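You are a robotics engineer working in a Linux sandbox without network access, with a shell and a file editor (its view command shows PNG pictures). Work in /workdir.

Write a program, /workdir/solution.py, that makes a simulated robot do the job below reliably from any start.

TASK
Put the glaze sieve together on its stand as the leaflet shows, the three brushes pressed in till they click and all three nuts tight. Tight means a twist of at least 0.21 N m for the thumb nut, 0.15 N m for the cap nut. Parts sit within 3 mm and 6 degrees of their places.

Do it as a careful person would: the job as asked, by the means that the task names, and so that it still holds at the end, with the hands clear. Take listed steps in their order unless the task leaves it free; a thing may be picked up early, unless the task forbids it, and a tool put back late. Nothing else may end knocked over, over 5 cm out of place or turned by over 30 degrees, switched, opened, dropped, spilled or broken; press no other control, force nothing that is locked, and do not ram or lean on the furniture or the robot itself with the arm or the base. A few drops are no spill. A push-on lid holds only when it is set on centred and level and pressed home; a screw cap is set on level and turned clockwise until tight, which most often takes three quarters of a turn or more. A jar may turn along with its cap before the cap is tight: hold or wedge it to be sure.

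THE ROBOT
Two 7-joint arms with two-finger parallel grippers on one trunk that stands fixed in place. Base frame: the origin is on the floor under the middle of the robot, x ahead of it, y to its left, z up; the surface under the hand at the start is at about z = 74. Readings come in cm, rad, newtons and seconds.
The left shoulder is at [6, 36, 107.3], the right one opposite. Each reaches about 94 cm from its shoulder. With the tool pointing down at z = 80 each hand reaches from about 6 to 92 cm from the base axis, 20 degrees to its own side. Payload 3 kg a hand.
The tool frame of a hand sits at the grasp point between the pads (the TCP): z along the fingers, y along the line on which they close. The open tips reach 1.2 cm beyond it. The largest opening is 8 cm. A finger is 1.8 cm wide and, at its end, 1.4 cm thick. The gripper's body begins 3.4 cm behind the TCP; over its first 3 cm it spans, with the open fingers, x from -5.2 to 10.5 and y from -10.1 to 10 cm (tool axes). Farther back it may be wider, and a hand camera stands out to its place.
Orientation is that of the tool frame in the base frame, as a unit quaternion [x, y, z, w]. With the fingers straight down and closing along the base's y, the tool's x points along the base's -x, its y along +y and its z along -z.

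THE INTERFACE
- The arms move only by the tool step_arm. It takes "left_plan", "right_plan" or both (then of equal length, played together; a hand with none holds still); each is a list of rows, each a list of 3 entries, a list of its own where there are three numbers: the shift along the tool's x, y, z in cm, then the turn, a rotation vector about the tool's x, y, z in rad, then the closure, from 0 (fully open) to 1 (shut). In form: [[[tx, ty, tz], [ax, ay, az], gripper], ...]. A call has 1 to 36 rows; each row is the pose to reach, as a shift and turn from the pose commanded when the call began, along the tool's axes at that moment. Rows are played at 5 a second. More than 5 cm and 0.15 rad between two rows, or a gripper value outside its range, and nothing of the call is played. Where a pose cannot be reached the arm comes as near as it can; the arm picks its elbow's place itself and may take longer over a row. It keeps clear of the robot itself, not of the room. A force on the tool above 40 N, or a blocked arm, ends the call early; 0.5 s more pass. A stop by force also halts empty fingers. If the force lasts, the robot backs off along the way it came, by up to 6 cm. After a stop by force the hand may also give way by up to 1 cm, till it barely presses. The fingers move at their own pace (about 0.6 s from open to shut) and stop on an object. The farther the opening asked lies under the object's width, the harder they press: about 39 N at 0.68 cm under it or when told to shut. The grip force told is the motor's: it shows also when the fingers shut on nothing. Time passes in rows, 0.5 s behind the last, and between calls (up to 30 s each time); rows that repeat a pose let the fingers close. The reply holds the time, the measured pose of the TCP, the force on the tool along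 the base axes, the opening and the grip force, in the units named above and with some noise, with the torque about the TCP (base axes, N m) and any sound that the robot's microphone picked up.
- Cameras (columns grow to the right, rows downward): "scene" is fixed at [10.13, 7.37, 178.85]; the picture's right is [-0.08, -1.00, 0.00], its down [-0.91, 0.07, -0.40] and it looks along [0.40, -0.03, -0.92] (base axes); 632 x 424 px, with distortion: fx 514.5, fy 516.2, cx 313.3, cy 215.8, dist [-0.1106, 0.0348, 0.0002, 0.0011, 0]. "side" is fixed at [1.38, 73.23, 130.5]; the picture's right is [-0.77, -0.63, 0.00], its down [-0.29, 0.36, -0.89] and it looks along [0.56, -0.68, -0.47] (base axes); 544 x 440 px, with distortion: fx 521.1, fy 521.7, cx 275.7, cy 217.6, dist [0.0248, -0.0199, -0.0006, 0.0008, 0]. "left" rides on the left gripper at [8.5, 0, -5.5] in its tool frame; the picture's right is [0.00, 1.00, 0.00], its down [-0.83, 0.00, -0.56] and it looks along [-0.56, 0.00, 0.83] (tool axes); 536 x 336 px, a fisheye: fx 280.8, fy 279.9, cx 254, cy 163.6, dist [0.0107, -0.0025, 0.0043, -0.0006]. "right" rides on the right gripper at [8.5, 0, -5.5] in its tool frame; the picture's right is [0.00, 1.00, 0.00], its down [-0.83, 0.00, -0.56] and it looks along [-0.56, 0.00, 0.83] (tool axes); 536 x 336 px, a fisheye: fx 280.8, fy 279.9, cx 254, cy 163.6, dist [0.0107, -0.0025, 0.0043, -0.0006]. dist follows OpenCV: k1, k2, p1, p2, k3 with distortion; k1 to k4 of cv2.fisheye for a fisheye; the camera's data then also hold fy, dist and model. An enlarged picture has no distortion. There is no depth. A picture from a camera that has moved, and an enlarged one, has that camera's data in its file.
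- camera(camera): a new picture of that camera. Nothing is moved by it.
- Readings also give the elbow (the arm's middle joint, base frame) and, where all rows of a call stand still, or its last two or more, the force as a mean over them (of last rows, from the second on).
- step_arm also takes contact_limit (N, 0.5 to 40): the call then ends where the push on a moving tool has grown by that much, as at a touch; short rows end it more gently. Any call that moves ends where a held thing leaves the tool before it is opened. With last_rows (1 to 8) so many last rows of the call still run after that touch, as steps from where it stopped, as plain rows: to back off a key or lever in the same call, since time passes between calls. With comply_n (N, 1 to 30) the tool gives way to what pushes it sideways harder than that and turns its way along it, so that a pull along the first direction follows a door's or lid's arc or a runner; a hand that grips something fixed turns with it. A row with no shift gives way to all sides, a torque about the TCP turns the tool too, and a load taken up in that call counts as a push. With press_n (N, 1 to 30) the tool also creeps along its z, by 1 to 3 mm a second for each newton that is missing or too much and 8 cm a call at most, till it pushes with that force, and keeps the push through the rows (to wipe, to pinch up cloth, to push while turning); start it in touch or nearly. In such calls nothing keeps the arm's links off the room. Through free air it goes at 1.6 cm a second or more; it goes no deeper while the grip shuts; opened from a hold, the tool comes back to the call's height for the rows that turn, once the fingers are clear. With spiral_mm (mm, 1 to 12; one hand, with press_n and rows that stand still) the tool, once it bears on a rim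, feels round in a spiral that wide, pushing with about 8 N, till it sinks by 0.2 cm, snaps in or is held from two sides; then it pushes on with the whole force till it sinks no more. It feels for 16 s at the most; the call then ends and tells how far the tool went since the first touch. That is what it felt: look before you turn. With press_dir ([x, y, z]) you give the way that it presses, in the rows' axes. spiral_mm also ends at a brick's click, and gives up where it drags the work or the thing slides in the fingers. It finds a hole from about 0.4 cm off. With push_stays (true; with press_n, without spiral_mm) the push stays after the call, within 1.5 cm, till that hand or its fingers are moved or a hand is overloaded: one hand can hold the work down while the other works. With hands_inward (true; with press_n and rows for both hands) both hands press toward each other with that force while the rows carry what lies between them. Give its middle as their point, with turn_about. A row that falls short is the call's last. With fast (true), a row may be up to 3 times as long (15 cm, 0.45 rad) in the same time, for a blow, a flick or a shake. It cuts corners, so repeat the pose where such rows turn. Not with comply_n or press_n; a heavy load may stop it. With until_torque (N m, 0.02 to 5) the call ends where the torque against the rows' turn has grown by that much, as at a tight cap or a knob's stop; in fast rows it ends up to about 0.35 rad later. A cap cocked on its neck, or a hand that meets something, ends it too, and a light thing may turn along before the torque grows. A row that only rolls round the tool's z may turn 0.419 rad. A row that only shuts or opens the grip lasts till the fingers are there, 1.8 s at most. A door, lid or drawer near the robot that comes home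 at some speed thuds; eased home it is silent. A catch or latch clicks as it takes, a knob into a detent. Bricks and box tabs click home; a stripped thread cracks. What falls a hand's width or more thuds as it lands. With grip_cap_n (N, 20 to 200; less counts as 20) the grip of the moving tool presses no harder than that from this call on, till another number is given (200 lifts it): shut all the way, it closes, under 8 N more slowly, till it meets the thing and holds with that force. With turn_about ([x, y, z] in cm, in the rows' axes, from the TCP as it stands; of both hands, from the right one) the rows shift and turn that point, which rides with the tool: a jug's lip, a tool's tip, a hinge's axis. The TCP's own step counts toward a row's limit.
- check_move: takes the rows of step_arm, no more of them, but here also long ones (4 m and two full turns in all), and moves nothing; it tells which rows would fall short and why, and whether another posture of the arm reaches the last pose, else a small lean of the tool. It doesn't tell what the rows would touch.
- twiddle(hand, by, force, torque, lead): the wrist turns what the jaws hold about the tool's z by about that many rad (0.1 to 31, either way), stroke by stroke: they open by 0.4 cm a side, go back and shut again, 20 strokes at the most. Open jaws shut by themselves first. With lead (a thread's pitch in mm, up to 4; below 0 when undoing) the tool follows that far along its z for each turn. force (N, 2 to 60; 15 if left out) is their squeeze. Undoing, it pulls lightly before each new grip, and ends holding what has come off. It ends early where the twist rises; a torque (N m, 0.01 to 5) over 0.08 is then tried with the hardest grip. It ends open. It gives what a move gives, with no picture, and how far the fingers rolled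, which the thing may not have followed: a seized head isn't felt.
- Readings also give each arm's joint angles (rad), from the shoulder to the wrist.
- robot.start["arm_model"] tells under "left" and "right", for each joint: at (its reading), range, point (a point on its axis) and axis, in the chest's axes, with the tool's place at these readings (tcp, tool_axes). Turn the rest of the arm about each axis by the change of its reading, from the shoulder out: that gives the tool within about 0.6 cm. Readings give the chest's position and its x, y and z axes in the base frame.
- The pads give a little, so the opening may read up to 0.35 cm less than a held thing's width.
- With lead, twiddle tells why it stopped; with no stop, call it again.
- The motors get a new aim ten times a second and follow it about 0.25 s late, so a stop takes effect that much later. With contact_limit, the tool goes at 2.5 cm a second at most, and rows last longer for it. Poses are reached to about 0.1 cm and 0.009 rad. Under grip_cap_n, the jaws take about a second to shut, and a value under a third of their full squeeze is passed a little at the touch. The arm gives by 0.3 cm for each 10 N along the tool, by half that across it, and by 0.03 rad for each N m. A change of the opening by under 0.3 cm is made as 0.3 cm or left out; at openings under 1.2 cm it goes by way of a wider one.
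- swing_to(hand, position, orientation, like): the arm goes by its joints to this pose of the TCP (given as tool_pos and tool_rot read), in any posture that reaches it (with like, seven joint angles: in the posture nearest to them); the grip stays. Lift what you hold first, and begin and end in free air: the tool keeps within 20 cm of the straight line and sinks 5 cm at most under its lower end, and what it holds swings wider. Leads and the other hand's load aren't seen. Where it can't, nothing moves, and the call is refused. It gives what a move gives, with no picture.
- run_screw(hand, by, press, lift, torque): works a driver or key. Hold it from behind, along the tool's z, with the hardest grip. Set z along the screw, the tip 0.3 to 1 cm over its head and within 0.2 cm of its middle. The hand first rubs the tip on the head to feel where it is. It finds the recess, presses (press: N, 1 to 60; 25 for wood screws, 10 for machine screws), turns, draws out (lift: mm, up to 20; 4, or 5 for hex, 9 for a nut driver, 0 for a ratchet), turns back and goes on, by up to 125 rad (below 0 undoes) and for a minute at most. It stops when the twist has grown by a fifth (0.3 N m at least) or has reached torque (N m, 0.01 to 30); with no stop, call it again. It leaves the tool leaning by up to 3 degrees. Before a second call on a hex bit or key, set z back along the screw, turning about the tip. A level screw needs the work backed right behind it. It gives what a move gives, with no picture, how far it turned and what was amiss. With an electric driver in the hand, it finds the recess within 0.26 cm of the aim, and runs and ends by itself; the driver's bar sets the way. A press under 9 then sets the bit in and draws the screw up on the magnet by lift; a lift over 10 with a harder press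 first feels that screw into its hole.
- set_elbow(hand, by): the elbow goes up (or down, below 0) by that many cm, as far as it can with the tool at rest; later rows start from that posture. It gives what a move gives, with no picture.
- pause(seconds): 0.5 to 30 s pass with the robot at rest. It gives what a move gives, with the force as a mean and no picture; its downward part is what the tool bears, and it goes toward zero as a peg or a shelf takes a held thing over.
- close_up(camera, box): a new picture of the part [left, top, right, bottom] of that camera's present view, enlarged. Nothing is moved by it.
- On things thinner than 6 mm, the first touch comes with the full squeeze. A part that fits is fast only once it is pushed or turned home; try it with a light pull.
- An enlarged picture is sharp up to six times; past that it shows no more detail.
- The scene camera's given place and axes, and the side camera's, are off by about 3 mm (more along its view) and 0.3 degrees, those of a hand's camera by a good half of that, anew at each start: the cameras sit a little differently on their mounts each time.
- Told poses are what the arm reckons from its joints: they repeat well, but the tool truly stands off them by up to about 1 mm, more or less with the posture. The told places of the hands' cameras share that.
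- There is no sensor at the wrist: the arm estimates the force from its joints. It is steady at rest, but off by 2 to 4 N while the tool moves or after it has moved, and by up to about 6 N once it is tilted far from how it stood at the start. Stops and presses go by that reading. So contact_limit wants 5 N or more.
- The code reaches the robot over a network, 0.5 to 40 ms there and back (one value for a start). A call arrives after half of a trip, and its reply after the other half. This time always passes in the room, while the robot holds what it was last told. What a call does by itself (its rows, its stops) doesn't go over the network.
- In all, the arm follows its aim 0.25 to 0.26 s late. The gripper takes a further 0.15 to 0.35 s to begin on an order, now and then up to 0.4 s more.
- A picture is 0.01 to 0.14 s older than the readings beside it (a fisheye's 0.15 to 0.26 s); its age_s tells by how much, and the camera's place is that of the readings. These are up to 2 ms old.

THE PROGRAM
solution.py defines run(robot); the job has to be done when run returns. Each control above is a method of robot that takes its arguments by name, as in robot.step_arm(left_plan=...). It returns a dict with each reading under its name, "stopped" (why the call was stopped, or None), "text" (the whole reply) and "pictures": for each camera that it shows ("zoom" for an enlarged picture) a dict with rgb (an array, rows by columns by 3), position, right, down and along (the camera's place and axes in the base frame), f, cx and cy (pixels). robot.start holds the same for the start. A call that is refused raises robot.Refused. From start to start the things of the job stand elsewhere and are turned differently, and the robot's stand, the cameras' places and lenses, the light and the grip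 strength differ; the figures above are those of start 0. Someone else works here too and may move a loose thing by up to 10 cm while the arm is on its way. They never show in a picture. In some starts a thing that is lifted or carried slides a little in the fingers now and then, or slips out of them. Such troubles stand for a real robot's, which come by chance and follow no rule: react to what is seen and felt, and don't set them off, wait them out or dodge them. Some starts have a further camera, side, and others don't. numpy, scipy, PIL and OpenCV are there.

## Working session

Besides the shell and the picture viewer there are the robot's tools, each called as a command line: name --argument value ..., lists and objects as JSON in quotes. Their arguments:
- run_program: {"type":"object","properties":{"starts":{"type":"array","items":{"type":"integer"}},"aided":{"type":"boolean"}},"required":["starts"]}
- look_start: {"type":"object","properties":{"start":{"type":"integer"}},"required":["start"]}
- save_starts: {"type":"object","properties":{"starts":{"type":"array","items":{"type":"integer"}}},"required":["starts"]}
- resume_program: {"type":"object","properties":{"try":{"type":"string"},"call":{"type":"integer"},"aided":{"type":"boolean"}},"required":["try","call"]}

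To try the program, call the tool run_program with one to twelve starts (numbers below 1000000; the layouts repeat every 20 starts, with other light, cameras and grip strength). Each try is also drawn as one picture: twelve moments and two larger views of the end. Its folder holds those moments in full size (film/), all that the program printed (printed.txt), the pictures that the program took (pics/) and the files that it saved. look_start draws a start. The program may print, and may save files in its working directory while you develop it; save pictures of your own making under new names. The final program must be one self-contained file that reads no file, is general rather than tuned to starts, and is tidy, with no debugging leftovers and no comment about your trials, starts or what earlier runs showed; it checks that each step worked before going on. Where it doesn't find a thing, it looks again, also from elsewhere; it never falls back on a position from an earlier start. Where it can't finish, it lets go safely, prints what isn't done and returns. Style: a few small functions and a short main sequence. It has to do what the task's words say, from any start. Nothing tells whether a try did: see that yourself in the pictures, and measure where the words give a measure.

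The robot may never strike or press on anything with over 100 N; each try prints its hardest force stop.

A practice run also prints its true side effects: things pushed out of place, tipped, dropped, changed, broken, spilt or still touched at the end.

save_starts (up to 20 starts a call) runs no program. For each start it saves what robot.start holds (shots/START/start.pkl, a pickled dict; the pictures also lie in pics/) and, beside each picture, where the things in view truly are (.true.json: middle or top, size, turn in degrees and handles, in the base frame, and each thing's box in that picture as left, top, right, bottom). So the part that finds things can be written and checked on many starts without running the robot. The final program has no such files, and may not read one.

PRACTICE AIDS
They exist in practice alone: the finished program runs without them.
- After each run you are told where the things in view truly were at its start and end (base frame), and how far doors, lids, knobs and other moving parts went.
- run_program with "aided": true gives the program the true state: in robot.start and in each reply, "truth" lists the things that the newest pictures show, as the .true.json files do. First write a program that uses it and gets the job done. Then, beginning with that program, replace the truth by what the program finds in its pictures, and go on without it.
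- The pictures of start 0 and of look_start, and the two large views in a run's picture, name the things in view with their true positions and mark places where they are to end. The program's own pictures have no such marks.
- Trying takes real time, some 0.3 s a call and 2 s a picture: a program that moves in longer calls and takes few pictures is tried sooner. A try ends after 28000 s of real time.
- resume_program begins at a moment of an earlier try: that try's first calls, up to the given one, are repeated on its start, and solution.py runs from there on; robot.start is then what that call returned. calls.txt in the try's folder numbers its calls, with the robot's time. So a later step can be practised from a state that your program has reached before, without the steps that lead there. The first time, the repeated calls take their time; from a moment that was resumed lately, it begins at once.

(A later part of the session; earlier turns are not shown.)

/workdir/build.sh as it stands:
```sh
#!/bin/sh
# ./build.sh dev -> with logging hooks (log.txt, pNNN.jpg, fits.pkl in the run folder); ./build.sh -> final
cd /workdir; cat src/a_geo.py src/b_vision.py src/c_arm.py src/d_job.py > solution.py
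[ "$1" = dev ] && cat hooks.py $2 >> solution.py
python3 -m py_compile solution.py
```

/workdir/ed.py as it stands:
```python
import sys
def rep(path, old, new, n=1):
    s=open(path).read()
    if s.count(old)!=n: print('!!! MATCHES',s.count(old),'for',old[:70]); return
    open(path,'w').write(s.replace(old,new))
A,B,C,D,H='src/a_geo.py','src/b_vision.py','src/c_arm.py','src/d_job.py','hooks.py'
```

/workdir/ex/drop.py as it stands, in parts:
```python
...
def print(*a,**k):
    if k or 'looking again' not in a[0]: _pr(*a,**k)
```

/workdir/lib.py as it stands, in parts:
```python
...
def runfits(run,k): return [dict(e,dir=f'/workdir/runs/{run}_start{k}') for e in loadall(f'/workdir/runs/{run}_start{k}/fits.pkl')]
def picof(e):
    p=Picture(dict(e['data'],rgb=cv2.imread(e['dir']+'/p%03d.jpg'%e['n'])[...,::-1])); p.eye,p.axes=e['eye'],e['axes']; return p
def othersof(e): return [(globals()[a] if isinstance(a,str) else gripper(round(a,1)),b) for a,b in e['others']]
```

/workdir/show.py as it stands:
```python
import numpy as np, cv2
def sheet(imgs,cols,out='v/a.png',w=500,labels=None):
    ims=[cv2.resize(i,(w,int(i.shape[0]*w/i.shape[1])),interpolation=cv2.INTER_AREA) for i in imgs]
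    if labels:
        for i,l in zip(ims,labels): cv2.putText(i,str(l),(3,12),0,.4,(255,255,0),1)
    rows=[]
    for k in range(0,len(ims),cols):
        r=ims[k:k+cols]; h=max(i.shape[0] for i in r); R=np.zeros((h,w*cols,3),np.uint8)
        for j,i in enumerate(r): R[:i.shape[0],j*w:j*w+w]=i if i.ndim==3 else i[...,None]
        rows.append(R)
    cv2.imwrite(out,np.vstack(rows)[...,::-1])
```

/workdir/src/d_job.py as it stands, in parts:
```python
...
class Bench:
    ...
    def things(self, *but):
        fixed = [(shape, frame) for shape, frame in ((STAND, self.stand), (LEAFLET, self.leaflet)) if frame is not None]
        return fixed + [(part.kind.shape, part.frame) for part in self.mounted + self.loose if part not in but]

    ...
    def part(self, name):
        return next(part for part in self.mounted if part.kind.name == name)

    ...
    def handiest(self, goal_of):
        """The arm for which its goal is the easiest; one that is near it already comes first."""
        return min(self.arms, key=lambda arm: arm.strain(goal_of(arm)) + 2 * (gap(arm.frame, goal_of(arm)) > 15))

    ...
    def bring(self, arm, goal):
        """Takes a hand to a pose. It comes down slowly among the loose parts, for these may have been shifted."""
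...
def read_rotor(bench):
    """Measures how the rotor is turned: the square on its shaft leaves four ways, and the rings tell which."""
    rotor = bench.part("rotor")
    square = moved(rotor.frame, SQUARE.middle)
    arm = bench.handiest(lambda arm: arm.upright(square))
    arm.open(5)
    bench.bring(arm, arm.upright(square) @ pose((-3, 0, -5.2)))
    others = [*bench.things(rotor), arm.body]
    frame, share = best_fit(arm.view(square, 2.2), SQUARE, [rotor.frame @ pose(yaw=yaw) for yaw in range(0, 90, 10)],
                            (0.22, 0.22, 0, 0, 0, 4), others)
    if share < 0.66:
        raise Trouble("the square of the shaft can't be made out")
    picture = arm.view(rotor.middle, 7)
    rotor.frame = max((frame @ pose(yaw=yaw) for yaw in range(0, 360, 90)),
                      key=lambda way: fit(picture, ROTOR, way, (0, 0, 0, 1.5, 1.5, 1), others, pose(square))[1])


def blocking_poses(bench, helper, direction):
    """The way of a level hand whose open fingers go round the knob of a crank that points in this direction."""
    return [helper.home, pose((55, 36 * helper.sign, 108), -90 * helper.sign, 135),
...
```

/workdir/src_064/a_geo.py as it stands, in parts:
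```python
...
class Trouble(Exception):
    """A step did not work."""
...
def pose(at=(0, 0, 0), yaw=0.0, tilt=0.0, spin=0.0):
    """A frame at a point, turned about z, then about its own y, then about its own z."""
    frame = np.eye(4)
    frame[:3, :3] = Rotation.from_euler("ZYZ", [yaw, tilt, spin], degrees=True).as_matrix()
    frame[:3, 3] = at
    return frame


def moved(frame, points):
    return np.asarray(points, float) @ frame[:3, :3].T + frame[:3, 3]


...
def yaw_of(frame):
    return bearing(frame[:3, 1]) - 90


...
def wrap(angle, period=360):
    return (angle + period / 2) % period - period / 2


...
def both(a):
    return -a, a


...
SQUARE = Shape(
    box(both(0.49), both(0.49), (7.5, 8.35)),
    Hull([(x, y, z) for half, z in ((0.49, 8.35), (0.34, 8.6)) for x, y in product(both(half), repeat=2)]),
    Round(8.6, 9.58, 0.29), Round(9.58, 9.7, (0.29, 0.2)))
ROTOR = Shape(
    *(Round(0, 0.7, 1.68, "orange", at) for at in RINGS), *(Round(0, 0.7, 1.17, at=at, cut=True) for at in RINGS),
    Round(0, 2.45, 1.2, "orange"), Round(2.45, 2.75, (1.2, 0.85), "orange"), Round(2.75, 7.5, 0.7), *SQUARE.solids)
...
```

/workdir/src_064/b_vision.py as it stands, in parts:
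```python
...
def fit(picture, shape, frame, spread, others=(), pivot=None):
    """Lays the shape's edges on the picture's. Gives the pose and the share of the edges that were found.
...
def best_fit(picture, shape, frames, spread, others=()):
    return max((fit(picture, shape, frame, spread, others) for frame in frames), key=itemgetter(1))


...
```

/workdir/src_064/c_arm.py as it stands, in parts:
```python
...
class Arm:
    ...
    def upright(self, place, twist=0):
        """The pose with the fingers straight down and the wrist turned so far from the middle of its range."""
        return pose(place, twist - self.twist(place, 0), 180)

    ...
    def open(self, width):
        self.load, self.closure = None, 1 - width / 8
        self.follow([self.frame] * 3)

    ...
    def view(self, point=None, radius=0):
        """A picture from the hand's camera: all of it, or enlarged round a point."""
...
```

```bash
cd /workdir && cat > t_sq3.py <<'E'
from lib import *
import os
from multiprocessing import Pool
def job(d):
    run,k=d[5:8],d.split('start')[1]
    A=runfits(run,k); out=[]
    st=[e for e in A if e['who']=='measure_stand']
    if not st: return out
    st=st[-1]['out']
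    E=[e for e in A if e['shape']=='SQUARE' and e['who']=='read_rotor']
    for n in sorted({e['n'] for e in E}):
        es=[e for e in E if e['n']==n]; b=max(es,key=lambda e:e['share']); p=picof(b); o=othersof(b)
        t=time.time()
        g=[st@pose((x,y,8.2),yaw) for x,y,yaw in product(both(.17),both(.17),range(0,90,10))]
        F,s=best_fit(p,SQUARE,g,(.15,.15,0,0,0,4),o)
        out.append('%s %s %d old %.2f %.1f new %.2f %.1f d %s off %s %.1fs'%(run,k,n,b['share'],wrap(yaw_of(b['out']),90),s,wrap(yaw_of(F),90),(F-b['out'])[:2,3],(F-st)[:2,3],time.time()-t))
    return out
D=[d for d in sorted(glob.glob('runs/06[024]_start*')) if os.path.exists(d+'/fits.pkl')]
with Pool(os.cpu_count()) as P:
    for o in P.map(job,D):
        for l in o: print(l)
E
OMP_NUM_THREADS=1 python t_sq3.py
```

```text
060 1100 95 old 0.86 -24.7 new 0.86 -24.4 d [ 0. -0.] off [-0.04  0.1 ] 2.4s
060 1104 106 old 0.86 -42.7 new 0.87 -42.5 d [-0.  0.] off [0.07 0.08] 2.3s
060 1105 106 old 0.82 -27.6 new 0.82 -27.6 d [-0. -0.] off [ 0.1  -0.05] 2.4s
060 1107 132 old 0.85 -26.5 new 0.85 -27.2 d [ 0. -0.] off [-0.04 -0.12] 2.2s
060 1108 248 old 0.88 14.5 new 0.88 14.7 d [ 0.   -0.01] off [-0.02  0.1 ] 2.4s
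060 1108 259 old 0.88 16.7 new 0.88 16.2 d [-0. -0.] off [-0.01  0.09] 2.4s
060 1109 101 old 0.85 -36.1 new 0.85 -36.9 d [-0. -0.] off [0.03 0.01] 2.4s
060 1109 108 old 0.90 -36.3 new 0.90 -36.2 d [-0.  0.] off [0.03 0.13] 2.3s
060 1111 92 old 0.84 10.5 new 0.83 11.3 d [-0.  0.] off [ 0.01 -0.09] 2.3s
060 1115 92 old 0.80 23.7 new 0.80 23.7 d [-0.    0.01] off [0.04 0.05] 2.2s
060 1116 92 old 0.84 25.9 new 0.84 25.6 d [-0.  0.] off [ 0.   -0.06] 2.3s
060 1119 94 old 0.84 24.7 new 0.84 25.8 d [-0. -0.] off [-0.04 -0.  ] 2.3s
060 1119 105 old 0.89 25.8 new 0.89 26.2 d [-0.  0.] off [-0.01  0.17] 2.3s
060 1128 137 old 0.85 20.5 new 0.85 20.1 d [0. 0.] off [ 0.08 -0.08] 2.3s
060 1128 144 old 0.85 20.4 new 0.85 19.8 d [-0.  0.] off [ 0.1  -0.09] 2.4s
060 1128 153 old 0.85 20.6 new 0.86 20.3 d [-0.    0.01] off [ 0.07 -0.07] 2.5s
062 1201 92 old 0.83 32.2 new 0.82 31.8 d [ 0. -0.] off [ 0.02 -0.02] 2.4s
062 1202 116 old 0.78 -28.6 new 0.79 -28.6 d [-0. -0.] off [0.21 0.1 ] 2.4s
062 1203 116 old 0.86 -33.7 new 0.87 -36.0 d [ 0. -0.] off [0.02 0.14] 2.4s
062 1206 94 old 0.86 -8.3 new 0.86 -8.3 d [-0.  0.] off [ 0.   -0.05] 2.4s
062 1207 96 old 0.85 26.9 new 0.84 27.3 d [0. 0.] off [ 0.14 -0.16] 2.5s
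062 1210 120 old 0.83 -11.9 new 0.83 -11.7 d [-0.  0.] off [-0.   -0.04] 2.4s
062 1212 95 old 0.84 31.0 new 0.83 30.9 d [-0.  0.] off [-0.02 -0.02] 2.4s
062 1213 95 old 0.82 -11.2 new 0.83 -10.1 d [-0. -0.] off [ 0.12 -0.02] 2.4s
062 1214 130 old 0.85 -34.9 new 0.85 -34.2 d [-0.01  0.  ] off [0.13 0.09] 2.4s
062 1217 91 old 0.89 33.5 new 0.90 34.2 d [-0.  0.] off [-0.    0.08] 2.4s
062 1218 97 old 0.86 18.1 new 0.86 18.7 d [-0.01 -0.  ] off [-0.09  0.21] 2.3s
062 1224 101 old 0.87 -38.8 new 0.86 -38.0 d [-0. -0.] off [ 0.01 -0.13] 2.4s
064 1300 90 old 0.85 -24.7 new 0.86 -25.4 d [ 0.01 -0.01] off [0.   0.03] 2.4s
064 1304 134 old 0.84 -40.1 new 0.85 -40.3 d [0. 0.] off [-0.01  0.01] 2.4s
064 1305 97 old 0.82 -26.0 new 0.82 -26.4 d [ 0.   -0.01] off [ 0.16 -0.13] 2.4s
064 1307 96 old 0.84 28.5 new 0.84 28.0 d [-0.   -0.01] off [ 0.05 -0.13] 2.3s
064 1308 109 old 0.91 19.4 new 0.90 19.3 d [0. 0.] off [-0.06  0.19] 2.3s
064 1309 90 old 0.85 -35.8 new 0.86 -36.5 d [ 0. -0.] off [0.06 0.04] 2.3s
064 1310 126 old 0.80 -14.1 new 0.81 -13.6 d [-0. -0.] off [0.2  0.14] 2.3s
064 1311 94 old 0.46 -18.0 new 0.76 15.0 d [ 0.13 -0.2 ] off [ 0.13 -0.23] 2.4s
064 1311 102 old 0.62 16.7 new 0.80 15.9 d [ 0.13 -0.42] off [ 0.19 -0.16] 2.4s
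064 1311 110 old 0.64 15.8 new 0.80 17.1 d [ 0.12 -0.43] off [ 0.17 -0.14] 2.4s
064 1311 133 old 0.65 16.8 new 0.81 17.1 d [ 0.13 -0.43] off [ 0.19 -0.15] 2.4s
064 1311 141 old 0.66 15.6 new 0.79 17.1 d [ 0.13 -0.43] off [ 0.19 -0.16] 2.4s
064 1311 165 old 0.65 13.2 new 0.80 16.7 d [ 0.12 -0.43] off [ 0.18 -0.17] 2.4s
064 1311 172 old 0.66 12.0 new 0.81 17.0 d [ 0.07 -0.28] off [ 0.18 -0.13] 2.4s
064 1315 92 old 0.83 26.8 new 0.83 27.0 d [ 0. -0.] off [-0.06 -0.04] 2.4s
064 1316 95 old 0.81 24.0 new 0.80 24.0 d [-0.  0.] off [-0.06  0.07] 2.4s
064 1319 90 old 0.81 27.4 new 0.81 27.4 d [-0.   -0.01] off [-0.06 -0.03] 2.4s
064 1328 93 old 0.88 20.1 new 0.88 19.3 d [ 0. -0.] off [-0.02  0.06] 2.4s
```

```bash
cd /workdir && cat > e1.py <<'E'
from ed import *
rep(D,'''    rotor = bench.part("rotor")
    square = moved(rotor.frame, SQUARE.middle)
    arm = bench.handiest(lambda arm: arm.upright(square))
    arm.open(5)
    bench.bring(arm, arm.upright(square) @ pose((-3, 0, -5.2)))
    others = [*bench.things(rotor), arm.body]
    frame, share = best_fit(arm.view(square, 2.2), SQUARE, [rotor.frame @ pose(yaw=yaw) for yaw in range(0, 90, 10)],
                            (0.22, 0.22, 0, 0, 0, 4), others)
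    if share < 0.66:
        raise Trouble("the square of the shaft can't be made out")
    picture = arm.view(rotor.middle, 7)
    rotor.frame = max((frame @ pose(yaw=yaw) for yaw in range(0, 360, 90)),
                      key=lambda way: fit(picture, ROTOR, way, (0, 0, 0, 1.5, 1.5, 1), others, pose(square))[1])
''','''    rotor = bench.part("rotor")
    square = moved(rotor.frame, SQUARE.middle)
    guesses = [bench.stand @ pose((x, y, rotor.kind.seat), yaw)
               for x, y, yaw in product(both(0.17), both(0.17), range(0, 90, 10))]
    arm = bench.handiest(lambda arm: arm.upright(square))
    arm.open(5)
    for turn in (0, -50, 50):
        bench.bring(arm, arm.upright(square, turn) @ pose((-3, 0, -5.2)))
        others = [*bench.things(rotor), arm.body]
        frame, share = best_fit(arm.view(square, 2.2), SQUARE, guesses, (0.15, 0.15, 0, 0, 0, 4), others)
        if share > 0.68:
            picture = arm.view(rotor.middle, 7)
            rotor.frame = max((frame @ pose(yaw=yaw) for yaw in range(0, 360, 90)),
                              key=lambda way: fit(picture, ROTOR, way, (0, 0, 0, 1.5, 1.5, 1), others, pose(square))[1])
            return
    raise Trouble("the square of the shaft can't be made out")
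''',1)
E
PYTHONPATH=. python e1.py && W=190 ./lg 064 1328 "" 3000 | grep -n -i "force\|TROUBLE\|stopped" | head -20; W=190 ./lg 064 1328 "MOUNT cap" 45
```

```text
62: 383 216 step_arm 163 left {'cl': 22} [62.79, 15.52, 85.54] F [-2.6, -0.4, 4.5] w 0.0 ['heard: snap', 'row 12 (left hand): the force on the tool passed its limit at 49 N (the readings are fr
185: 794 752 twiddle 408 left {'by': 15} [62.8, 22.67, 89.71] F [-0.7, -0.2, -1.2] w 4.47 ['fingers rolled: 7.679', 'strokes: 5', 'stopped: the twist at the wrist rose to the torque asked for']
214: 976 984 twiddle 461 right {'by': 15} [58.54, 3.79, 89.64] F [0.3, -1.3, 0.1] w 4.55 ['fingers rolled: 8.063', 'strokes: 6', 'stopped: the twist at the wrist rose to the torque asked for']
297:1510 1379 twiddle 610 right {'by': 15} [60.43, 13.22, 92.35] F [-0.4, -0.6, 1.0] w 3.98 ['fingers rolled: 8.866', 'strokes: 6', 'stopped: the twist at the wrist rose to the torque asked for'
1072 1109 === MOUNT cap nut call 539
1077 1118 elbow right [34.95, -55.07, 109.53] [-0.2 -0.69 -0.34]
1077 1118 in_reach plan_to_seat 150 cap nut 4.0 left [ 49. 17. 76. -40. 0. -35.] [ 61. 13. 93. -41. 0. -35.]
1082 1128 recognise p103 cap nut r2 0.77 [49.29 16.96 74. ] y0.0 t0.0
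1082 1128 look_at ok 0.10
1086 1134 pick_up ok
1093 1142 fit find_load p104 CAP 0.84 [60.85 13.15 93.41] y-0.4 t0.3 d [ 0.15 -0.08 -0.04] 
1093 1142 fit find_seat p104 SQUARE 0.74 [60.51 13.25 82.2 ] y-159.8 t0.0 d [-0.15 -0.05 0. ] 
1093 1142 aim goal [ 60.39 13.34 93.35 -40.41 -0.01 -35.27] held [1. 0.01 1.68]
1095 1144 fit find_load p105 CAP 0.86 [60.51 13.2 92.63] y-0.4 t0.3 d [ 0.01 -0.01 0.03] 
1095 1144 fit find_seat p105 SQUARE 0.80 [60.56 13.21 82.2 ] y-159.5 t0.0 d [ 0.05 -0.04 0. ] 
1095 1144 aim goal [ 60.42 13.32 93.32 -40.41 -0.04 -35.34] held [0.97 0.01 1.66]
1101 1151 step_arm 567 left {'cl': 10} [60.44, 13.36, 93.76] F [-0.9, 2.0, -0.4] w 2.49 ["row 7 (left hand): CONTACT
1106 1153 fit find_load p106 CAP 0.86 [60.61 13.17 93.47] y-0.2 t1.0 d [ 0.05 -0.03 -0.05] 
1106 1153 fit find_seat p106 SQUARE 0.26 [60.59 13.27 82.2 ] y-158.2 t0.0 d [0.03 0.06 0. ] 
1106 1153 aim goal [ 60.4 13.33 93.37 -40.24 -0.06 -34.33] held [0.95 0.02 1.74]
1110 1155 fit find_load p107 CAP 0.87 [60.58 13.21 92.67] y-0.2 t0.3 d [0. 0. 0.02] 
1110 1155 fit find_seat p107 SQUARE 0.38 [60.73 13.18 82.2 ] y-160.3 t0.0 d [ 0.18 -0.03 0. ] 
1110 1155 aim goal [ 60.39 13.32 93.36 -40.21 0.03 -34.29] held [0.94 0.02 1.72]
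1117 1158 step_arm 575 left {'cl': 10} [60.37, 13.32, 93.31] F [0.6, 1.2, 4.1] w 2.49 []
1118 1159 set_in ok
1122 1162 fit is_seated p108 CAP 0.85 [60.6 13.12 91.33] y-0.1 t0.3 d [ 0.05 -0.09 -0.07] 
1122 1162 fit is_seated p108 CAP 0.85 [60.61 13.12 91.33] y-0.1 t0.4 d [ 0.05 -0.09 -0.02] 
1122 1162 leave_seated ok
1122 1162 === MOUNT tightening the cap nut call 580
1126 1169 fit crank_direction p109 CRANK 0.60 [60.32 13.34 89.7 ] y115.3 t0.0 d [0.05 0.04 0. ] 
1126 1169 fit crank_direction p109 CRANK 0.71 [60.44 13.09 89.7 ] y113.3 t5.0 d [ 0.17 -0.21 0. ] 
1126 1169 fit crank_direction p109 CRANK 0.60 [60.31 13.34 89.7 ] y115.1 t0.0 d [-0.35 0.04 0. ] 
1126 1169 fit crank_direction p109 CRANK 0.70 [60.43 13.09 89.7 ] y113.1 t5.0 d [-0.23 -0.2 0. ] 
1126 1169 crank_direction ok -246.72
1127 1173 elbow right [34.96, -55.06, 109.51] [-0.37 -0.67 -0.19]
1132 1183 fit find_nut p110 CAP 0.60 [60.52 13.16 91.37] y-0.1 t0.0 d [-0.03 -0.05 -0.03] 
1132 1183 fit find_nut p110 CAP 0.59 [60.53 13.2 91.35] y-0.1 t0.0 d [-0.03 -0.02 0.35] 
1248 1256 twiddle 601 right {'by': 15} [60.42, 13.12, 92.73] F [-2.6, -1.1, 1.0] w 3.89 ['fingers rolled: 14.992', 'strokes: 6']
1251 1257 fit find_nut p111 CAP 0.72 [60.54 13.22 91.1 ] y-0.1 t0.0 d [ 0.01 0.05 -0.28] 
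1251 1257 fit find_nut p111 CAP 0.72 [60.54 13.21 91.09] y-0.1 t0.0 d [0.02 0.05 0.11] 
1376 1318 twiddle 605 right {'by': 15} [60.52, 13.22, 92.41] F [1.3, -2.0, 1.1] w 4.05 ['fingers rolled: 14.992', 'strokes: 6']
1379 1319 fit find_nut p112 CAP 0.79 [60.45 13.16 90.89] y-0.1 t0.0 d [-0.09 -0.06 -0.21] 
1379 1319 fit find_nut p112 CAP 0.77 [60.45 13.15 90.88] y-0.1 t0.0 d [-0.09 -0.06 0.19] 
1510 1379 twiddle 610 right {'by': 15} [60.43, 13.22, 92.35] F [-0.4, -0.6, 1.0] w 3.98 ['fingers rolled: 8.866', 'strokes: 6', 'stopped: the twist at the wrist rose to the torque asked for'
1512 1380 fit find_nut p113 CAP 0.78 [60.58 13.11 90.77] y-0.1 t0.0 d [ 0.13 -0.05 -0.12] 
1512 1380 fit find_nut p113 CAP 0.78 [60.59 13.11 90.76] y-0.1 t0.0 d [ 0.15 -0.05 0.27] 
1512 1380 tighten ok
1518 1392 === MOUNT turning the crank to the right call 616
1523 1402 elbow right [34.78, -54.88, 110.09] [-0.29 -0.69 -0.26]
```

```bash
cd /workdir && ./build.sh dev && python -c "import ast;ast.parse(open('solution.py').read())" && echo ok
```

```text
ok
```

run_program --starts '[1401,1402,1403,1406,1410,1411,1412,1413,1414,1417,1418,1427]'

```text
start 1401: the program ran to its end; ended at 1550 s after 696 calls; force stops 0; side effects: none; picture: runs/065_start1401/film.png
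truly, at the start (base frame, cm): mesh screen middle [41.5, 29.8, 75.8], turned 82.0 degrees; brush rotor middle [60.8, -11.9, 78.9], turned 157.0 degrees; sieve hopper middle [60.6, 36.4, 77.0], turned -115.0 degrees; sieve bridge middle [75.3, -15.0, 74.6], turned -74.0 degrees; brass bush middle [73.9, 3.0, 75.1], turned -21.0 degrees; sieve crank middle [71.0, 15.5, 76.3], turned 81.0 degrees; sieve brush middle [46.9, -15.7, 75.7], turned 107.0 degrees; sieve brush middle [41.6, 14.5, 75.7], turned 77.0 degrees; sieve brush middle [59.2, -22.8, 75.7], turned 106.0 degrees; thumb nut middle [36.6, 6.5, 74.7], turned -140.0 degrees; thumb nut middle [45.3, -22.7, 74.7], turned 30.0 degrees; cap nut middle [47.0, 17.4, 74.9], turned 130.0 degrees; catch bowl middle [56.2, 7.2, 76.3], turned 7.0 degrees
truly, at the end (base frame, cm): mesh screen middle [56.3, 7.2, 82.2], turned 78.0 degrees; brush rotor middle [57.2, 7.2, 87.1], turned -86.0 degrees; sieve hopper middle [56.2, 7.2, 84.0], turned -124.0 degrees; sieve bridge middle [56.3, 7.2, 87.6], turned -83.0 degrees; brass bush middle [56.3, 7.2, 88.1], turned -128.0 degrees; sieve crank middle [56.7, 4.7, 91.9], turned -81.0 degrees; sieve brush middle [54.9, 4.2, 82.6], turned -78.0 degrees; sieve brush middle [54.5, 9.9, 82.6], turned -108.0 degrees; sieve brush middle [59.6, 7.4, 82.6], turned 48.0 degrees; thumb nut middle [55.1, 16.9, 89.0], turned -154.0 degrees; thumb nut middle [57.4, -2.4, 89.0], turned 59.0 degrees; cap nut middle [56.3, 7.2, 91.7], turned 169.0 degrees
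Mishap: the thumb nut slipped out of the fingers.
Mishap: the crank slipped out of the fingers.
The sieve is together.
real 1654 s

start 1402: the program ran to its end; ended at 1511 s after 666 calls; force stops 0; side effects: none; picture: runs/065_start1402/film.png
truly, at the start (base frame, cm): mesh screen middle [39.9, 26.7, 75.8], turned -170.0 degrees; brush rotor middle [43.0, -15.5, 78.9], turned -30.0 degrees; sieve hopper middle [60.2, 35.0, 77.0], turned -56.0 degrees; sieve bridge middle [70.0, -23.9, 74.6], turned -88.0 degrees; brass bush middle [58.6, -13.0, 75.1], turned -155.0 degrees; sieve crank middle [51.4, -35.2, 76.3], turned 98.0 degrees; sieve brush middle [81.4, -28.3, 75.7], turned -111.0 degrees; sieve brush middle [75.6, -15.1, 75.7], turned 36.0 degrees; sieve brush middle [79.8, -22.2, 75.7], turned -157.0 degrees; thumb nut middle [72.9, 1.0, 74.7], turned -166.0 degrees; thumb nut middle [62.9, -20.3, 74.7], turned -136.0 degrees; cap nut middle [45.3, 5.1, 74.9], turned 92.0 degrees; catch bowl middle [57.5, 2.6, 76.3], turned 2.0 degrees
truly, at the end (base frame, cm): mesh screen middle [57.5, 2.6, 82.2], turned -168.0 degrees; brush rotor middle [58.4, 2.6, 87.1], turned -90.0 degrees; sieve hopper middle [57.5, 2.6, 84.0], turned -91.0 degrees; sieve bridge middle [57.5, 2.7, 87.6], turned -87.0 degrees; brass bush middle [57.5, 2.6, 88.1], turned -133.0 degrees; sieve crank middle [57.7, 0.1, 91.9], turned -85.0 degrees; sieve brush middle [55.9, -0.2, 82.6], turned -22.0 degrees; sieve brush middle [60.8, 2.6, 82.6], turned -133.0 degrees; sieve brush middle [55.9, 5.5, 82.6], turned 100.0 degrees; thumb nut middle [57.1, 12.3, 89.0], turned 66.0 degrees; thumb nut middle [57.9, -7.1, 89.0], turned -138.0 degrees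; cap nut middle [57.5, 2.6, 91.7], turned -121.0 degrees
The sieve is together.
real 1709 s

start 1403: the program ran to its end; ended at 1533 s after 697 calls; force stops 1, the hardest at 40 N; side effects: none; picture: runs/065_start1403/film.png
truly, at the start (base frame, cm): mesh screen middle [47.4, 21.7, 75.8], turned 177.0 degrees; brush rotor middle [35.3, -29.8, 78.9], turned -66.0 degrees; sieve hopper middle [64.8, 14.8, 77.0], turned -106.0 degrees; sieve bridge middle [49.6, -39.6, 74.6], turned -92.0 degrees; brass bush middle [41.5, -41.8, 75.1], turned 61.0 degrees; sieve crank middle [62.7, -19.7, 76.3], turned 52.0 degrees; sieve brush middle [41.9, -3.9, 75.7], turned 15.0 degrees; sieve brush middle [37.0, -8.4, 75.7], turned 79.0 degrees; sieve brush middle [58.7, -32.1, 75.7], turned -149.0 degrees; thumb nut middle [67.0, -10.0, 74.7], turned 107.0 degrees; thumb nut middle [43.2, 4.7, 74.7], turned 90.0 degrees; cap nut middle [31.8, -0.1, 74.9], turned -104.0 degrees; catch bowl middle [52.6, -5.3, 76.3], turned -6.0 degrees; leaflet middle [84.6, -10.3, 87.3], turned -95.0 degrees
truly, at the end (base frame, cm): mesh screen middle [52.5, -5.2, 82.2], turned 172.0 degrees; brush rotor middle [53.4, -5.3, 87.1], turned -100.0 degrees; sieve hopper middle [52.6, -5.3, 84.0], turned -109.0 degrees; sieve bridge middle [52.6, -5.2, 87.6], turned -96.0 degrees; brass bush middle [52.7, -5.2, 88.1], turned 96.0 degrees; sieve crank middle [52.5, -7.7, 91.9], turned -95.0 degrees; sieve brush middle [55.8, -5.7, 82.6], turned -123.0 degrees; sieve brush middle [51.4, -2.1, 82.7], turned 150.0 degrees; sieve brush middle [50.4, -7.7, 82.7], turned 31.0 degrees; thumb nut middle [51.5, -15.0, 89.0], turned 131.0 degrees; thumb nut middle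 [53.6, 4.3, 89.0], turned -179.0 degrees; cap nut middle [52.7, -5.2, 91.7], turned 121.0 degrees
Mishap: the right hand was held up on its way.
The sieve is together.
real 1731 s

start 1406: the program ran to its end; ended at 1662 s after 709 calls; force stops 0; side effects: none; picture: runs/065_start1406/film.png
truly, at the start (base frame, cm): mesh screen middle [53.6, 22.3, 75.8], turned 107.0 degrees; brush rotor middle [45.3, -23.6, 78.9], turned 113.0 degrees; sieve hopper middle [86.7, 28.8, 77.0], turned 65.0 degrees; sieve bridge middle [64.4, -22.8, 74.6], turned -29.0 degrees; brass bush middle [71.0, -36.6, 75.1], turned 55.0 degrees; sieve crank middle [53.1, 5.7, 76.3], turned -177.0 degrees; sieve brush middle [76.4, 8.4, 75.7], turned -4.0 degrees; sieve brush middle [53.8, -3.5, 75.7], turned -127.0 degrees; sieve brush middle [75.8, -5.6, 75.7], turned 41.0 degrees; thumb nut middle [56.2, -12.1, 74.7], turned 48.0 degrees; thumb nut middle [71.0, 29.9, 74.7], turned -105.0 degrees; cap nut middle [76.1, 13.3, 74.9], turned -59.0 degrees; catch bowl middle [65.3, 4.1, 76.3], turned -7.0 degrees
truly, at the end (base frame, cm): mesh screen middle [65.3, 4.1, 82.2], turned 99.0 degrees; brush rotor middle [66.1, 4.0, 87.1], turned -99.0 degrees; sieve hopper middle [65.3, 4.1, 84.0], turned 71.0 degrees; sieve bridge middle [65.2, 4.1, 87.6], turned 83.0 degrees; brass bush middle [65.2, 4.1, 88.2], turned 78.0 degrees; sieve crank middle [65.1, 1.6, 91.9], turned -93.0 degrees; sieve brush middle [64.1, 7.2, 82.6], turned 95.0 degrees; sieve brush middle [68.6, 3.6, 82.7], turned -7.0 degrees; sieve brush middle [63.2, 1.5, 82.6], turned 124.0 degrees; thumb nut middle [64.0, -5.5, 89.0], turned 47.0 degrees; thumb nut middle [66.5, 13.7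, 89.0], turned -170.0 degrees; cap nut middle [65.2, 4.1, 91.7], turned 94.0 degrees
The sieve is together.
real 1784 s

start 1410: the program ran to its end; ended at 1518 s after 654 calls; force stops 0; side effects: none; picture: runs/065_start1410/film.png
truly, at the start (base frame, cm): mesh screen middle [49.1, 31.5, 75.8], turned -13.0 degrees; brush rotor middle [39.4, -20.0, 78.9], turned 61.0 degrees; sieve hopper middle [67.1, 18.9, 77.0], turned -16.0 degrees; sieve bridge middle [61.4, -20.9, 74.6], turned -180.0 degrees; brass bush middle [47.3, -26.6, 75.1], turned 155.0 degrees; sieve crank middle [72.9, -38.3, 76.3], turned -152.0 degrees; sieve brush middle [48.7, -32.1, 75.7], turned -120.0 degrees; sieve brush middle [72.4, -1.8, 75.7], turned -143.0 degrees; sieve brush middle [62.8, -38.3, 75.7], turned 79.0 degrees; thumb nut middle [44.0, 8.4, 74.7], turned 161.0 degrees; thumb nut middle [43.2, 1.0, 74.7], turned 123.0 degrees; cap nut middle [68.8, 4.2, 74.9], turned -27.0 degrees; catch bowl middle [57.4, -2.3, 76.3], turned -11.0 degrees
truly, at the end (base frame, cm): mesh screen middle [57.4, -2.3, 82.2], turned -23.0 degrees; brush rotor middle [58.2, -2.6, 87.1], turned -104.0 degrees; sieve hopper middle [57.4, -2.3, 84.0], turned 25.0 degrees; sieve bridge middle [57.4, -2.3, 87.6], turned 79.0 degrees; brass bush middle [57.4, -2.3, 88.2], turned 175.0 degrees; sieve crank middle [57.0, -4.8, 91.9], turned -98.0 degrees; sieve brush middle [60.6, -3.1, 82.6], turned 166.0 degrees; sieve brush middle [55.1, -4.8, 82.6], turned 144.0 degrees; sieve brush middle [56.5, 0.8, 82.6], turned 143.0 degrees; thumb nut middle [59.1, 7.2, 89.0], turned 135.0 degrees; thumb nut middle [55.6, -11.9, 89.0], turned 92.0 degrees; cap nut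 middle [57.4, -2.4, 91.7], turned 61.0 degrees
The sieve is together.
real 1710 s

start 1411: the program ran to its end; ended at 1687 s after 706 calls; force stops 0; side effects: none; picture: runs/065_start1411/film.png
truly, at the start (base frame, cm): mesh screen middle [48.5, 24.3, 75.8], turned -4.0 degrees; brush rotor middle [54.7, -33.2, 78.9], turned 140.0 degrees; sieve hopper middle [65.3, 28.7, 77.0], turned 99.0 degrees; sieve bridge middle [73.0, -24.2, 74.6], turned -53.0 degrees; brass bush middle [86.4, -18.4, 75.1], turned -94.0 degrees; sieve crank middle [52.4, -12.9, 76.3], turned -116.0 degrees; sieve brush middle [79.9, 18.4, 75.7], turned -163.0 degrees; sieve brush middle [53.3, 5.9, 75.7], turned -151.0 degrees; sieve brush middle [56.1, -21.1, 75.7], turned 47.0 degrees; thumb nut middle [42.3, 10.9, 74.7], turned -9.0 degrees; thumb nut middle [53.1, -1.6, 74.7], turned -179.0 degrees; cap nut middle [70.9, -8.6, 74.9], turned -55.0 degrees; catch bowl middle [63.0, 7.1, 76.3], turned 9.0 degrees
truly, at the end (base frame, cm): mesh screen middle [63.0, 7.2, 82.2], turned 8.0 degrees; brush rotor middle [63.9, 7.3, 87.1], turned -84.0 degrees; sieve hopper middle [63.0, 7.1, 84.0], turned 132.0 degrees; sieve bridge middle [63.0, 7.1, 87.6], turned 99.0 degrees; brass bush middle [63.0, 7.1, 88.1], turned -123.0 degrees; sieve crank middle [63.5, 4.7, 91.9], turned -79.0 degrees; sieve brush middle [66.3, 7.5, 82.6], turned 39.0 degrees; sieve brush middle [61.7, 4.1, 82.6], turned -83.0 degrees; sieve brush middle [61.1, 9.8, 82.6], turned 90.0 degrees; thumb nut middle [64.6, -2.5, 89.0], turned -19.0 degrees; thumb nut middle [61.5, 16.7, 89.0], turned 80.0 degrees; cap nut middle [63.0, 7.2, 91.7], turned -18.0 degrees
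The sieve is together.
real 1750 s

start 1412: the program ran to its end; ended at 1492 s after 637 calls; force stops 1, the hardest at 40 N; side effects: none; picture: runs/065_start1412/film.png
truly, at the start (base frame, cm): mesh screen middle [46.8, 28.5, 75.8], turned -151.0 degrees; brush rotor middle [40.3, -24.5, 78.9], turned -163.0 degrees; sieve hopper middle [66.3, 26.1, 77.0], turned 101.0 degrees; sieve bridge middle [75.4, -34.5, 74.6], turned -91.0 degrees; brass bush middle [47.2, -15.2, 75.1], turned -61.0 degrees; sieve crank middle [66.9, -29.4, 76.3], turned -20.0 degrees; sieve brush middle [73.4, -6.1, 75.7], turned 167.0 degrees; sieve brush middle [50.2, -25.7, 75.7], turned -34.0 degrees; sieve brush middle [55.0, -41.2, 75.7], turned 84.0 degrees; thumb nut middle [72.8, -0.6, 74.7], turned -18.0 degrees; thumb nut middle [41.8, -9.9, 74.7], turned -85.0 degrees; cap nut middle [49.5, -36.6, 74.9], turned 130.0 degrees; catch bowl middle [61.0, -2.1, 76.3], turned -3.0 degrees
truly, at the end (base frame, cm): mesh screen middle [61.0, -2.2, 82.2], turned -142.0 degrees; brush rotor middle [61.8, -2.3, 87.1], turned -95.0 degrees; sieve hopper middle [60.9, -2.1, 84.0], turned 71.0 degrees; sieve bridge middle [61.0, -2.2, 87.6], turned -93.0 degrees; brass bush middle [61.0, -2.2, 88.1], turned -44.0 degrees; sieve crank middle [61.0, -4.7, 91.9], turned -90.0 degrees; sieve brush middle [59.6, 0.8, 82.6], turned -19.0 degrees; sieve brush middle [59.1, -4.9, 82.6], turned 134.0 degrees; sieve brush middle [64.2, -2.5, 82.6], turned 26.0 degrees; thumb nut middle [61.4, 7.6, 89.0], turned 176.0 degrees; thumb nut middle [60.5, -11.8, 89.0], turned -131.0 degrees; cap nut middle [61.0, -2.2, 91.7], turned 71.0 degrees
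The sieve is together.
real 1686 s

start 1413: the program ran to its end; ended at 1537 s after 640 calls; force stops 0; side effects: none; picture: runs/065_start1413/film.png
truly, at the start (base frame, cm): mesh screen middle [53.6, 24.1, 75.8], turned -114.0 degrees; brush rotor middle [51.1, -13.3, 78.9], turned 104.0 degrees; sieve hopper middle [79.5, 24.3, 77.0], turned -5.0 degrees; sieve bridge middle [76.3, -20.1, 74.6], turned -120.0 degrees; brass bush middle [53.3, -31.4, 75.1], turned -118.0 degrees; sieve crank middle [78.0, -5.4, 76.3], turned 170.0 degrees; sieve brush middle [61.8, -18.1, 75.7], turned -107.0 degrees; sieve brush middle [46.1, -23.8, 75.7], turned -24.0 degrees; sieve brush middle [43.3, -34.7, 75.7], turned 22.0 degrees; thumb nut middle [56.9, 7.1, 74.7], turned 165.0 degrees; thumb nut middle [67.0, 26.8, 74.7], turned 158.0 degrees; cap nut middle [44.9, -1.8, 74.9], turned 134.0 degrees; catch bowl middle [66.1, 0.9, 76.3], turned -10.0 degrees
truly, at the end (base frame, cm): mesh screen middle [66.1, 1.0, 82.2], turned -124.0 degrees; brush rotor middle [66.9, 0.8, 87.1], turned -103.0 degrees; sieve hopper middle [66.1, 1.0, 84.0], turned -3.0 degrees; sieve bridge middle [66.1, 1.0, 87.6], turned -100.0 degrees; brass bush middle [66.0, 1.0, 88.2], turned -116.0 degrees; sieve crank middle [65.7, -1.5, 91.9], turned -97.0 degrees; sieve brush middle [63.8, -1.4, 82.6], turned 80.0 degrees; sieve brush middle [69.3, 0.3, 82.6], turned -95.0 degrees; sieve brush middle [65.1, 4.2, 82.6], turned 88.0 degrees; thumb nut middle [67.8, 10.5, 89.0], turned 127.0 degrees; thumb nut middle [64.4, -8.6, 89.0], turned 104.0 degrees; cap nut middle [66.1, 1.0, 91.7], turned -152.0 degrees
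The sieve is together.
real 1711 s

start 1414: the program ran to its end; ended at 1465 s after 668 calls; force stops 0; side effects: none; picture: runs/065_start1414/film.png
truly, at the start (base frame, cm): mesh screen middle [44.5, 14.5, 75.8], turned -178.0 degrees; brush rotor middle [59.9, -35.8, 78.9], turned -89.0 degrees; sieve hopper middle [66.1, 24.3, 77.0], turned -72.0 degrees; sieve bridge middle [68.3, -14.7, 74.6], turned -87.0 degrees; brass bush middle [41.8, -22.0, 75.1], turned 135.0 degrees; sieve crank middle [43.9, -39.0, 76.3], turned -46.0 degrees; sieve brush middle [41.6, -16.2, 75.7], turned 31.0 degrees; sieve brush middle [68.8, -31.0, 75.7], turned 61.0 degrees; sieve brush middle [41.1, -28.0, 75.7], turned 112.0 degrees; thumb nut middle [59.1, 10.1, 74.7], turned 8.0 degrees; thumb nut middle [32.5, -28.1, 74.7], turned 67.0 degrees; cap nut middle [34.1, -15.4, 74.9], turned 8.0 degrees; catch bowl middle [54.9, -9.2, 76.3], turned -9.0 degrees
truly, at the end (base frame, cm): mesh screen middle [54.9, -9.2, 82.2], turned -153.0 degrees; brush rotor middle [55.7, -9.4, 87.1], turned -101.0 degrees; sieve hopper middle [54.9, -9.2, 84.0], turned -148.0 degrees; sieve bridge middle [54.8, -9.1, 87.6], turned 81.0 degrees; brass bush middle [54.9, -9.2, 88.2], turned 158.0 degrees; sieve crank middle [54.6, -11.7, 91.9], turned -96.0 degrees; sieve brush middle [58.2, -9.8, 82.6], turned 0.0 degrees; sieve brush middle [52.7, -11.7, 82.6], turned -102.0 degrees; sieve brush middle [53.9, -6.1, 82.6], turned -179.0 degrees; thumb nut middle [56.4, 0.4, 89.0], turned -19.0 degrees; thumb nut middle [53.4, -18.7, 89.0], turned 16.0 degrees; cap nut middle [54.9, -9.2, 91.7], turned 109.0 degrees
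The sieve is together.
real 1613 s

start 1417: the program ran to its end; ended at 1647 s after 726 calls; force stops 0; side effects: none; picture: runs/065_start1417/film.png
truly, at the start (base frame, cm): mesh screen middle [47.1, 36.3, 75.8], turned -146.0 degrees; brush rotor middle [60.0, -21.3, 78.9], turned -82.0 degrees; sieve hopper middle [68.0, 32.5, 77.0], turned -64.0 degrees; sieve bridge middle [76.5, -12.4, 74.6], turned -87.0 degrees; brass bush middle [48.1, -13.3, 75.1], turned 168.0 degrees; sieve crank middle [73.9, 15.2, 76.3], turned 68.0 degrees; sieve brush middle [72.9, 2.8, 75.7], turned -67.0 degrees; sieve brush middle [43.9, 12.0, 75.7], turned 98.0 degrees; sieve brush middle [71.1, -11.8, 75.7], turned 149.0 degrees; thumb nut middle [49.5, 3.8, 74.7], turned 76.0 degrees; thumb nut middle [54.2, -12.8, 74.7], turned 169.0 degrees; cap nut middle [55.0, -5.6, 74.9], turned 163.0 degrees; catch bowl middle [62.9, 13.0, 76.3], turned 3.0 degrees
truly, at the end (base frame, cm): mesh screen middle [62.9, 13.0, 82.2], turned -119.0 degrees; brush rotor middle [63.7, 13.0, 87.1], turned -89.0 degrees; sieve hopper middle [62.9, 13.0, 84.0], turned -27.0 degrees; sieve bridge middle [62.9, 13.0, 87.6], turned -87.0 degrees; brass bush middle [62.9, 13.0, 88.1], turned -127.0 degrees; sieve crank middle [63.1, 10.5, 91.9], turned -84.0 degrees; sieve brush middle [66.2, 13.0, 82.6], turned -16.0 degrees; sieve brush middle [61.2, 15.8, 82.6], turned -91.0 degrees; sieve brush middle [61.3, 10.1, 82.6], turned -128.0 degrees; thumb nut middle [62.4, 22.7, 89.0], turned -5.0 degrees; thumb nut middle [63.4, 3.3, 89.0], turned -170.0 degrees; cap nut middle [62.9, 13.0, 91.7], turned 68.0 degrees
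Mishap: the screen slipped out of the fingers.
The sieve is together.
real 1779 s

start 1418: the program ran to its end; ended at 1700 s after 672 calls; force stops 0; side effects: none; picture: runs/065_start1418/film.png
truly, at the start (base frame, cm): mesh screen middle [63.3, 34.3, 75.8], turned 15.0 degrees; brush rotor middle [45.8, -16.2, 78.9], turned -94.0 degrees; sieve hopper middle [88.3, 26.2, 77.0], turned -80.0 degrees; sieve bridge middle [71.1, -35.6, 74.6], turned 92.0 degrees; brass bush middle [77.7, -9.8, 75.1], turned 123.0 degrees; sieve crank middle [81.5, 0.3, 76.3], turned 136.0 degrees; sieve brush middle [59.1, -36.6, 75.7], turned 93.0 degrees; sieve brush middle [48.9, -33.5, 75.7], turned 89.0 degrees; sieve brush middle [58.3, 9.0, 75.7], turned 142.0 degrees; thumb nut middle [52.3, 8.0, 74.7], turned 92.0 degrees; thumb nut middle [77.3, 12.3, 74.7], turned 138.0 degrees; cap nut middle [54.7, 1.2, 74.9], turned 15.0 degrees; catch bowl middle [67.8, 1.1, 76.3], turned -11.0 degrees
truly, at the end (base frame, cm): mesh screen middle [67.9, 1.2, 82.2], turned 13.0 degrees; brush rotor middle [68.7, 1.0, 87.1], turned -104.0 degrees; sieve hopper middle [67.9, 1.1, 84.0], turned -78.0 degrees; sieve bridge middle [67.8, 1.1, 87.6], turned 79.0 degrees; brass bush middle [67.9, 1.1, 88.2], turned 64.0 degrees; sieve crank middle [67.5, -1.3, 91.9], turned -99.0 degrees; sieve brush middle [67.0, 4.4, 82.6], turned 178.0 degrees; sieve brush middle [65.6, -1.2, 82.6], turned -95.0 degrees; sieve brush middle [71.1, 0.4, 82.6], turned -32.0 degrees; thumb nut middle [69.7, 10.6, 89.0], turned 6.0 degrees; thumb nut middle [66.0, -8.4, 89.0], turned 165.0 degrees; cap nut middle [67.9, 1.2, 91.7], turned -20.0 degrees
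The sieve is together.
real 1835 s

start 1427: the program ran to its end; ended at 1478 s after 874 calls; force stops 0; side effects: none; picture: runs/065_start1427/film.png
truly, at the start (base frame, cm): mesh screen middle [38.6, 37.7, 75.8], turned 13.0 degrees; brush rotor middle [43.6, -11.4, 78.9], turned -125.0 degrees; sieve hopper middle [56.8, 35.4, 77.0], turned -95.0 degrees; sieve bridge middle [53.6, -14.3, 74.6], turned -96.0 degrees; brass bush middle [39.2, -25.9, 75.1], turned -158.0 degrees; sieve crank middle [68.8, -19.2, 76.3], turned -177.0 degrees; sieve brush middle [30.6, -25.4, 75.7], turned 155.0 degrees; sieve brush middle [42.1, 2.2, 75.7], turned 151.0 degrees; sieve brush middle [69.0, -11.9, 75.7], turned -54.0 degrees; thumb nut middle [61.5, -2.0, 74.7], turned 43.0 degrees; thumb nut middle [60.5, 5.2, 74.7], turned 128.0 degrees; cap nut middle [65.1, 22.6, 74.9], turned -103.0 degrees; leaflet middle [78.1, 14.9, 87.3], turned -90.0 degrees; catch bowl middle [50.7, 12.3, 76.3], turned -1.0 degrees
truly, at the end (base frame, cm): mesh screen middle [50.7, 12.3, 82.2], turned -8.0 degrees; brush rotor middle [51.0, 11.6, 87.1], turned -153.0 degrees; sieve hopper middle [50.7, 12.4, 84.0], turned 12.0 degrees; sieve bridge middle [50.6, 12.4, 87.6], turned -91.0 degrees; brass bush middle [50.7, 12.4, 88.1], turned -130.0 degrees; sieve crank middle [68.8, -19.2, 76.3], turned -177.0 degrees; sieve brush middle [52.2, 9.4, 82.6], turned 40.0 degrees; sieve brush middle [52.5, 15.1, 82.6], turned -19.0 degrees; sieve brush middle [47.4, 12.5, 82.6], turned -64.0 degrees; thumb nut middle [50.8, 22.0, 89.0], turned -34.0 degrees; thumb nut middle [58.0, 6.9, 74.7], turned 129.0 degrees; cap nut middle [34.7, 5.9, 74.9],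 turned 146.0 degrees
Mishap: the fingers missed the thumb nut.
Mishap: the brush slipped out of the fingers.
Mishap: the hopper slipped out of the fingers.
Mishap: no hand can get at the thumb nut.
Mishap: no hand can get at the thumb nut.
Mishap: no hand can get at the thumb nut.
Mishap: no hand can get at the thumb nut.
Mishap: no hand can get at the thumb nut.
Mishap: no hand can get at the thumb nut.
Mishap: no hand can get at the thumb nut.
Stopped: this step keeps going wrong. Not done: right thumb nut, tightening the right thumb nut, crank, cap nut, tightening the cap nut, turning the crank to the right, checking that the bush is still home.
real 1572 s
```

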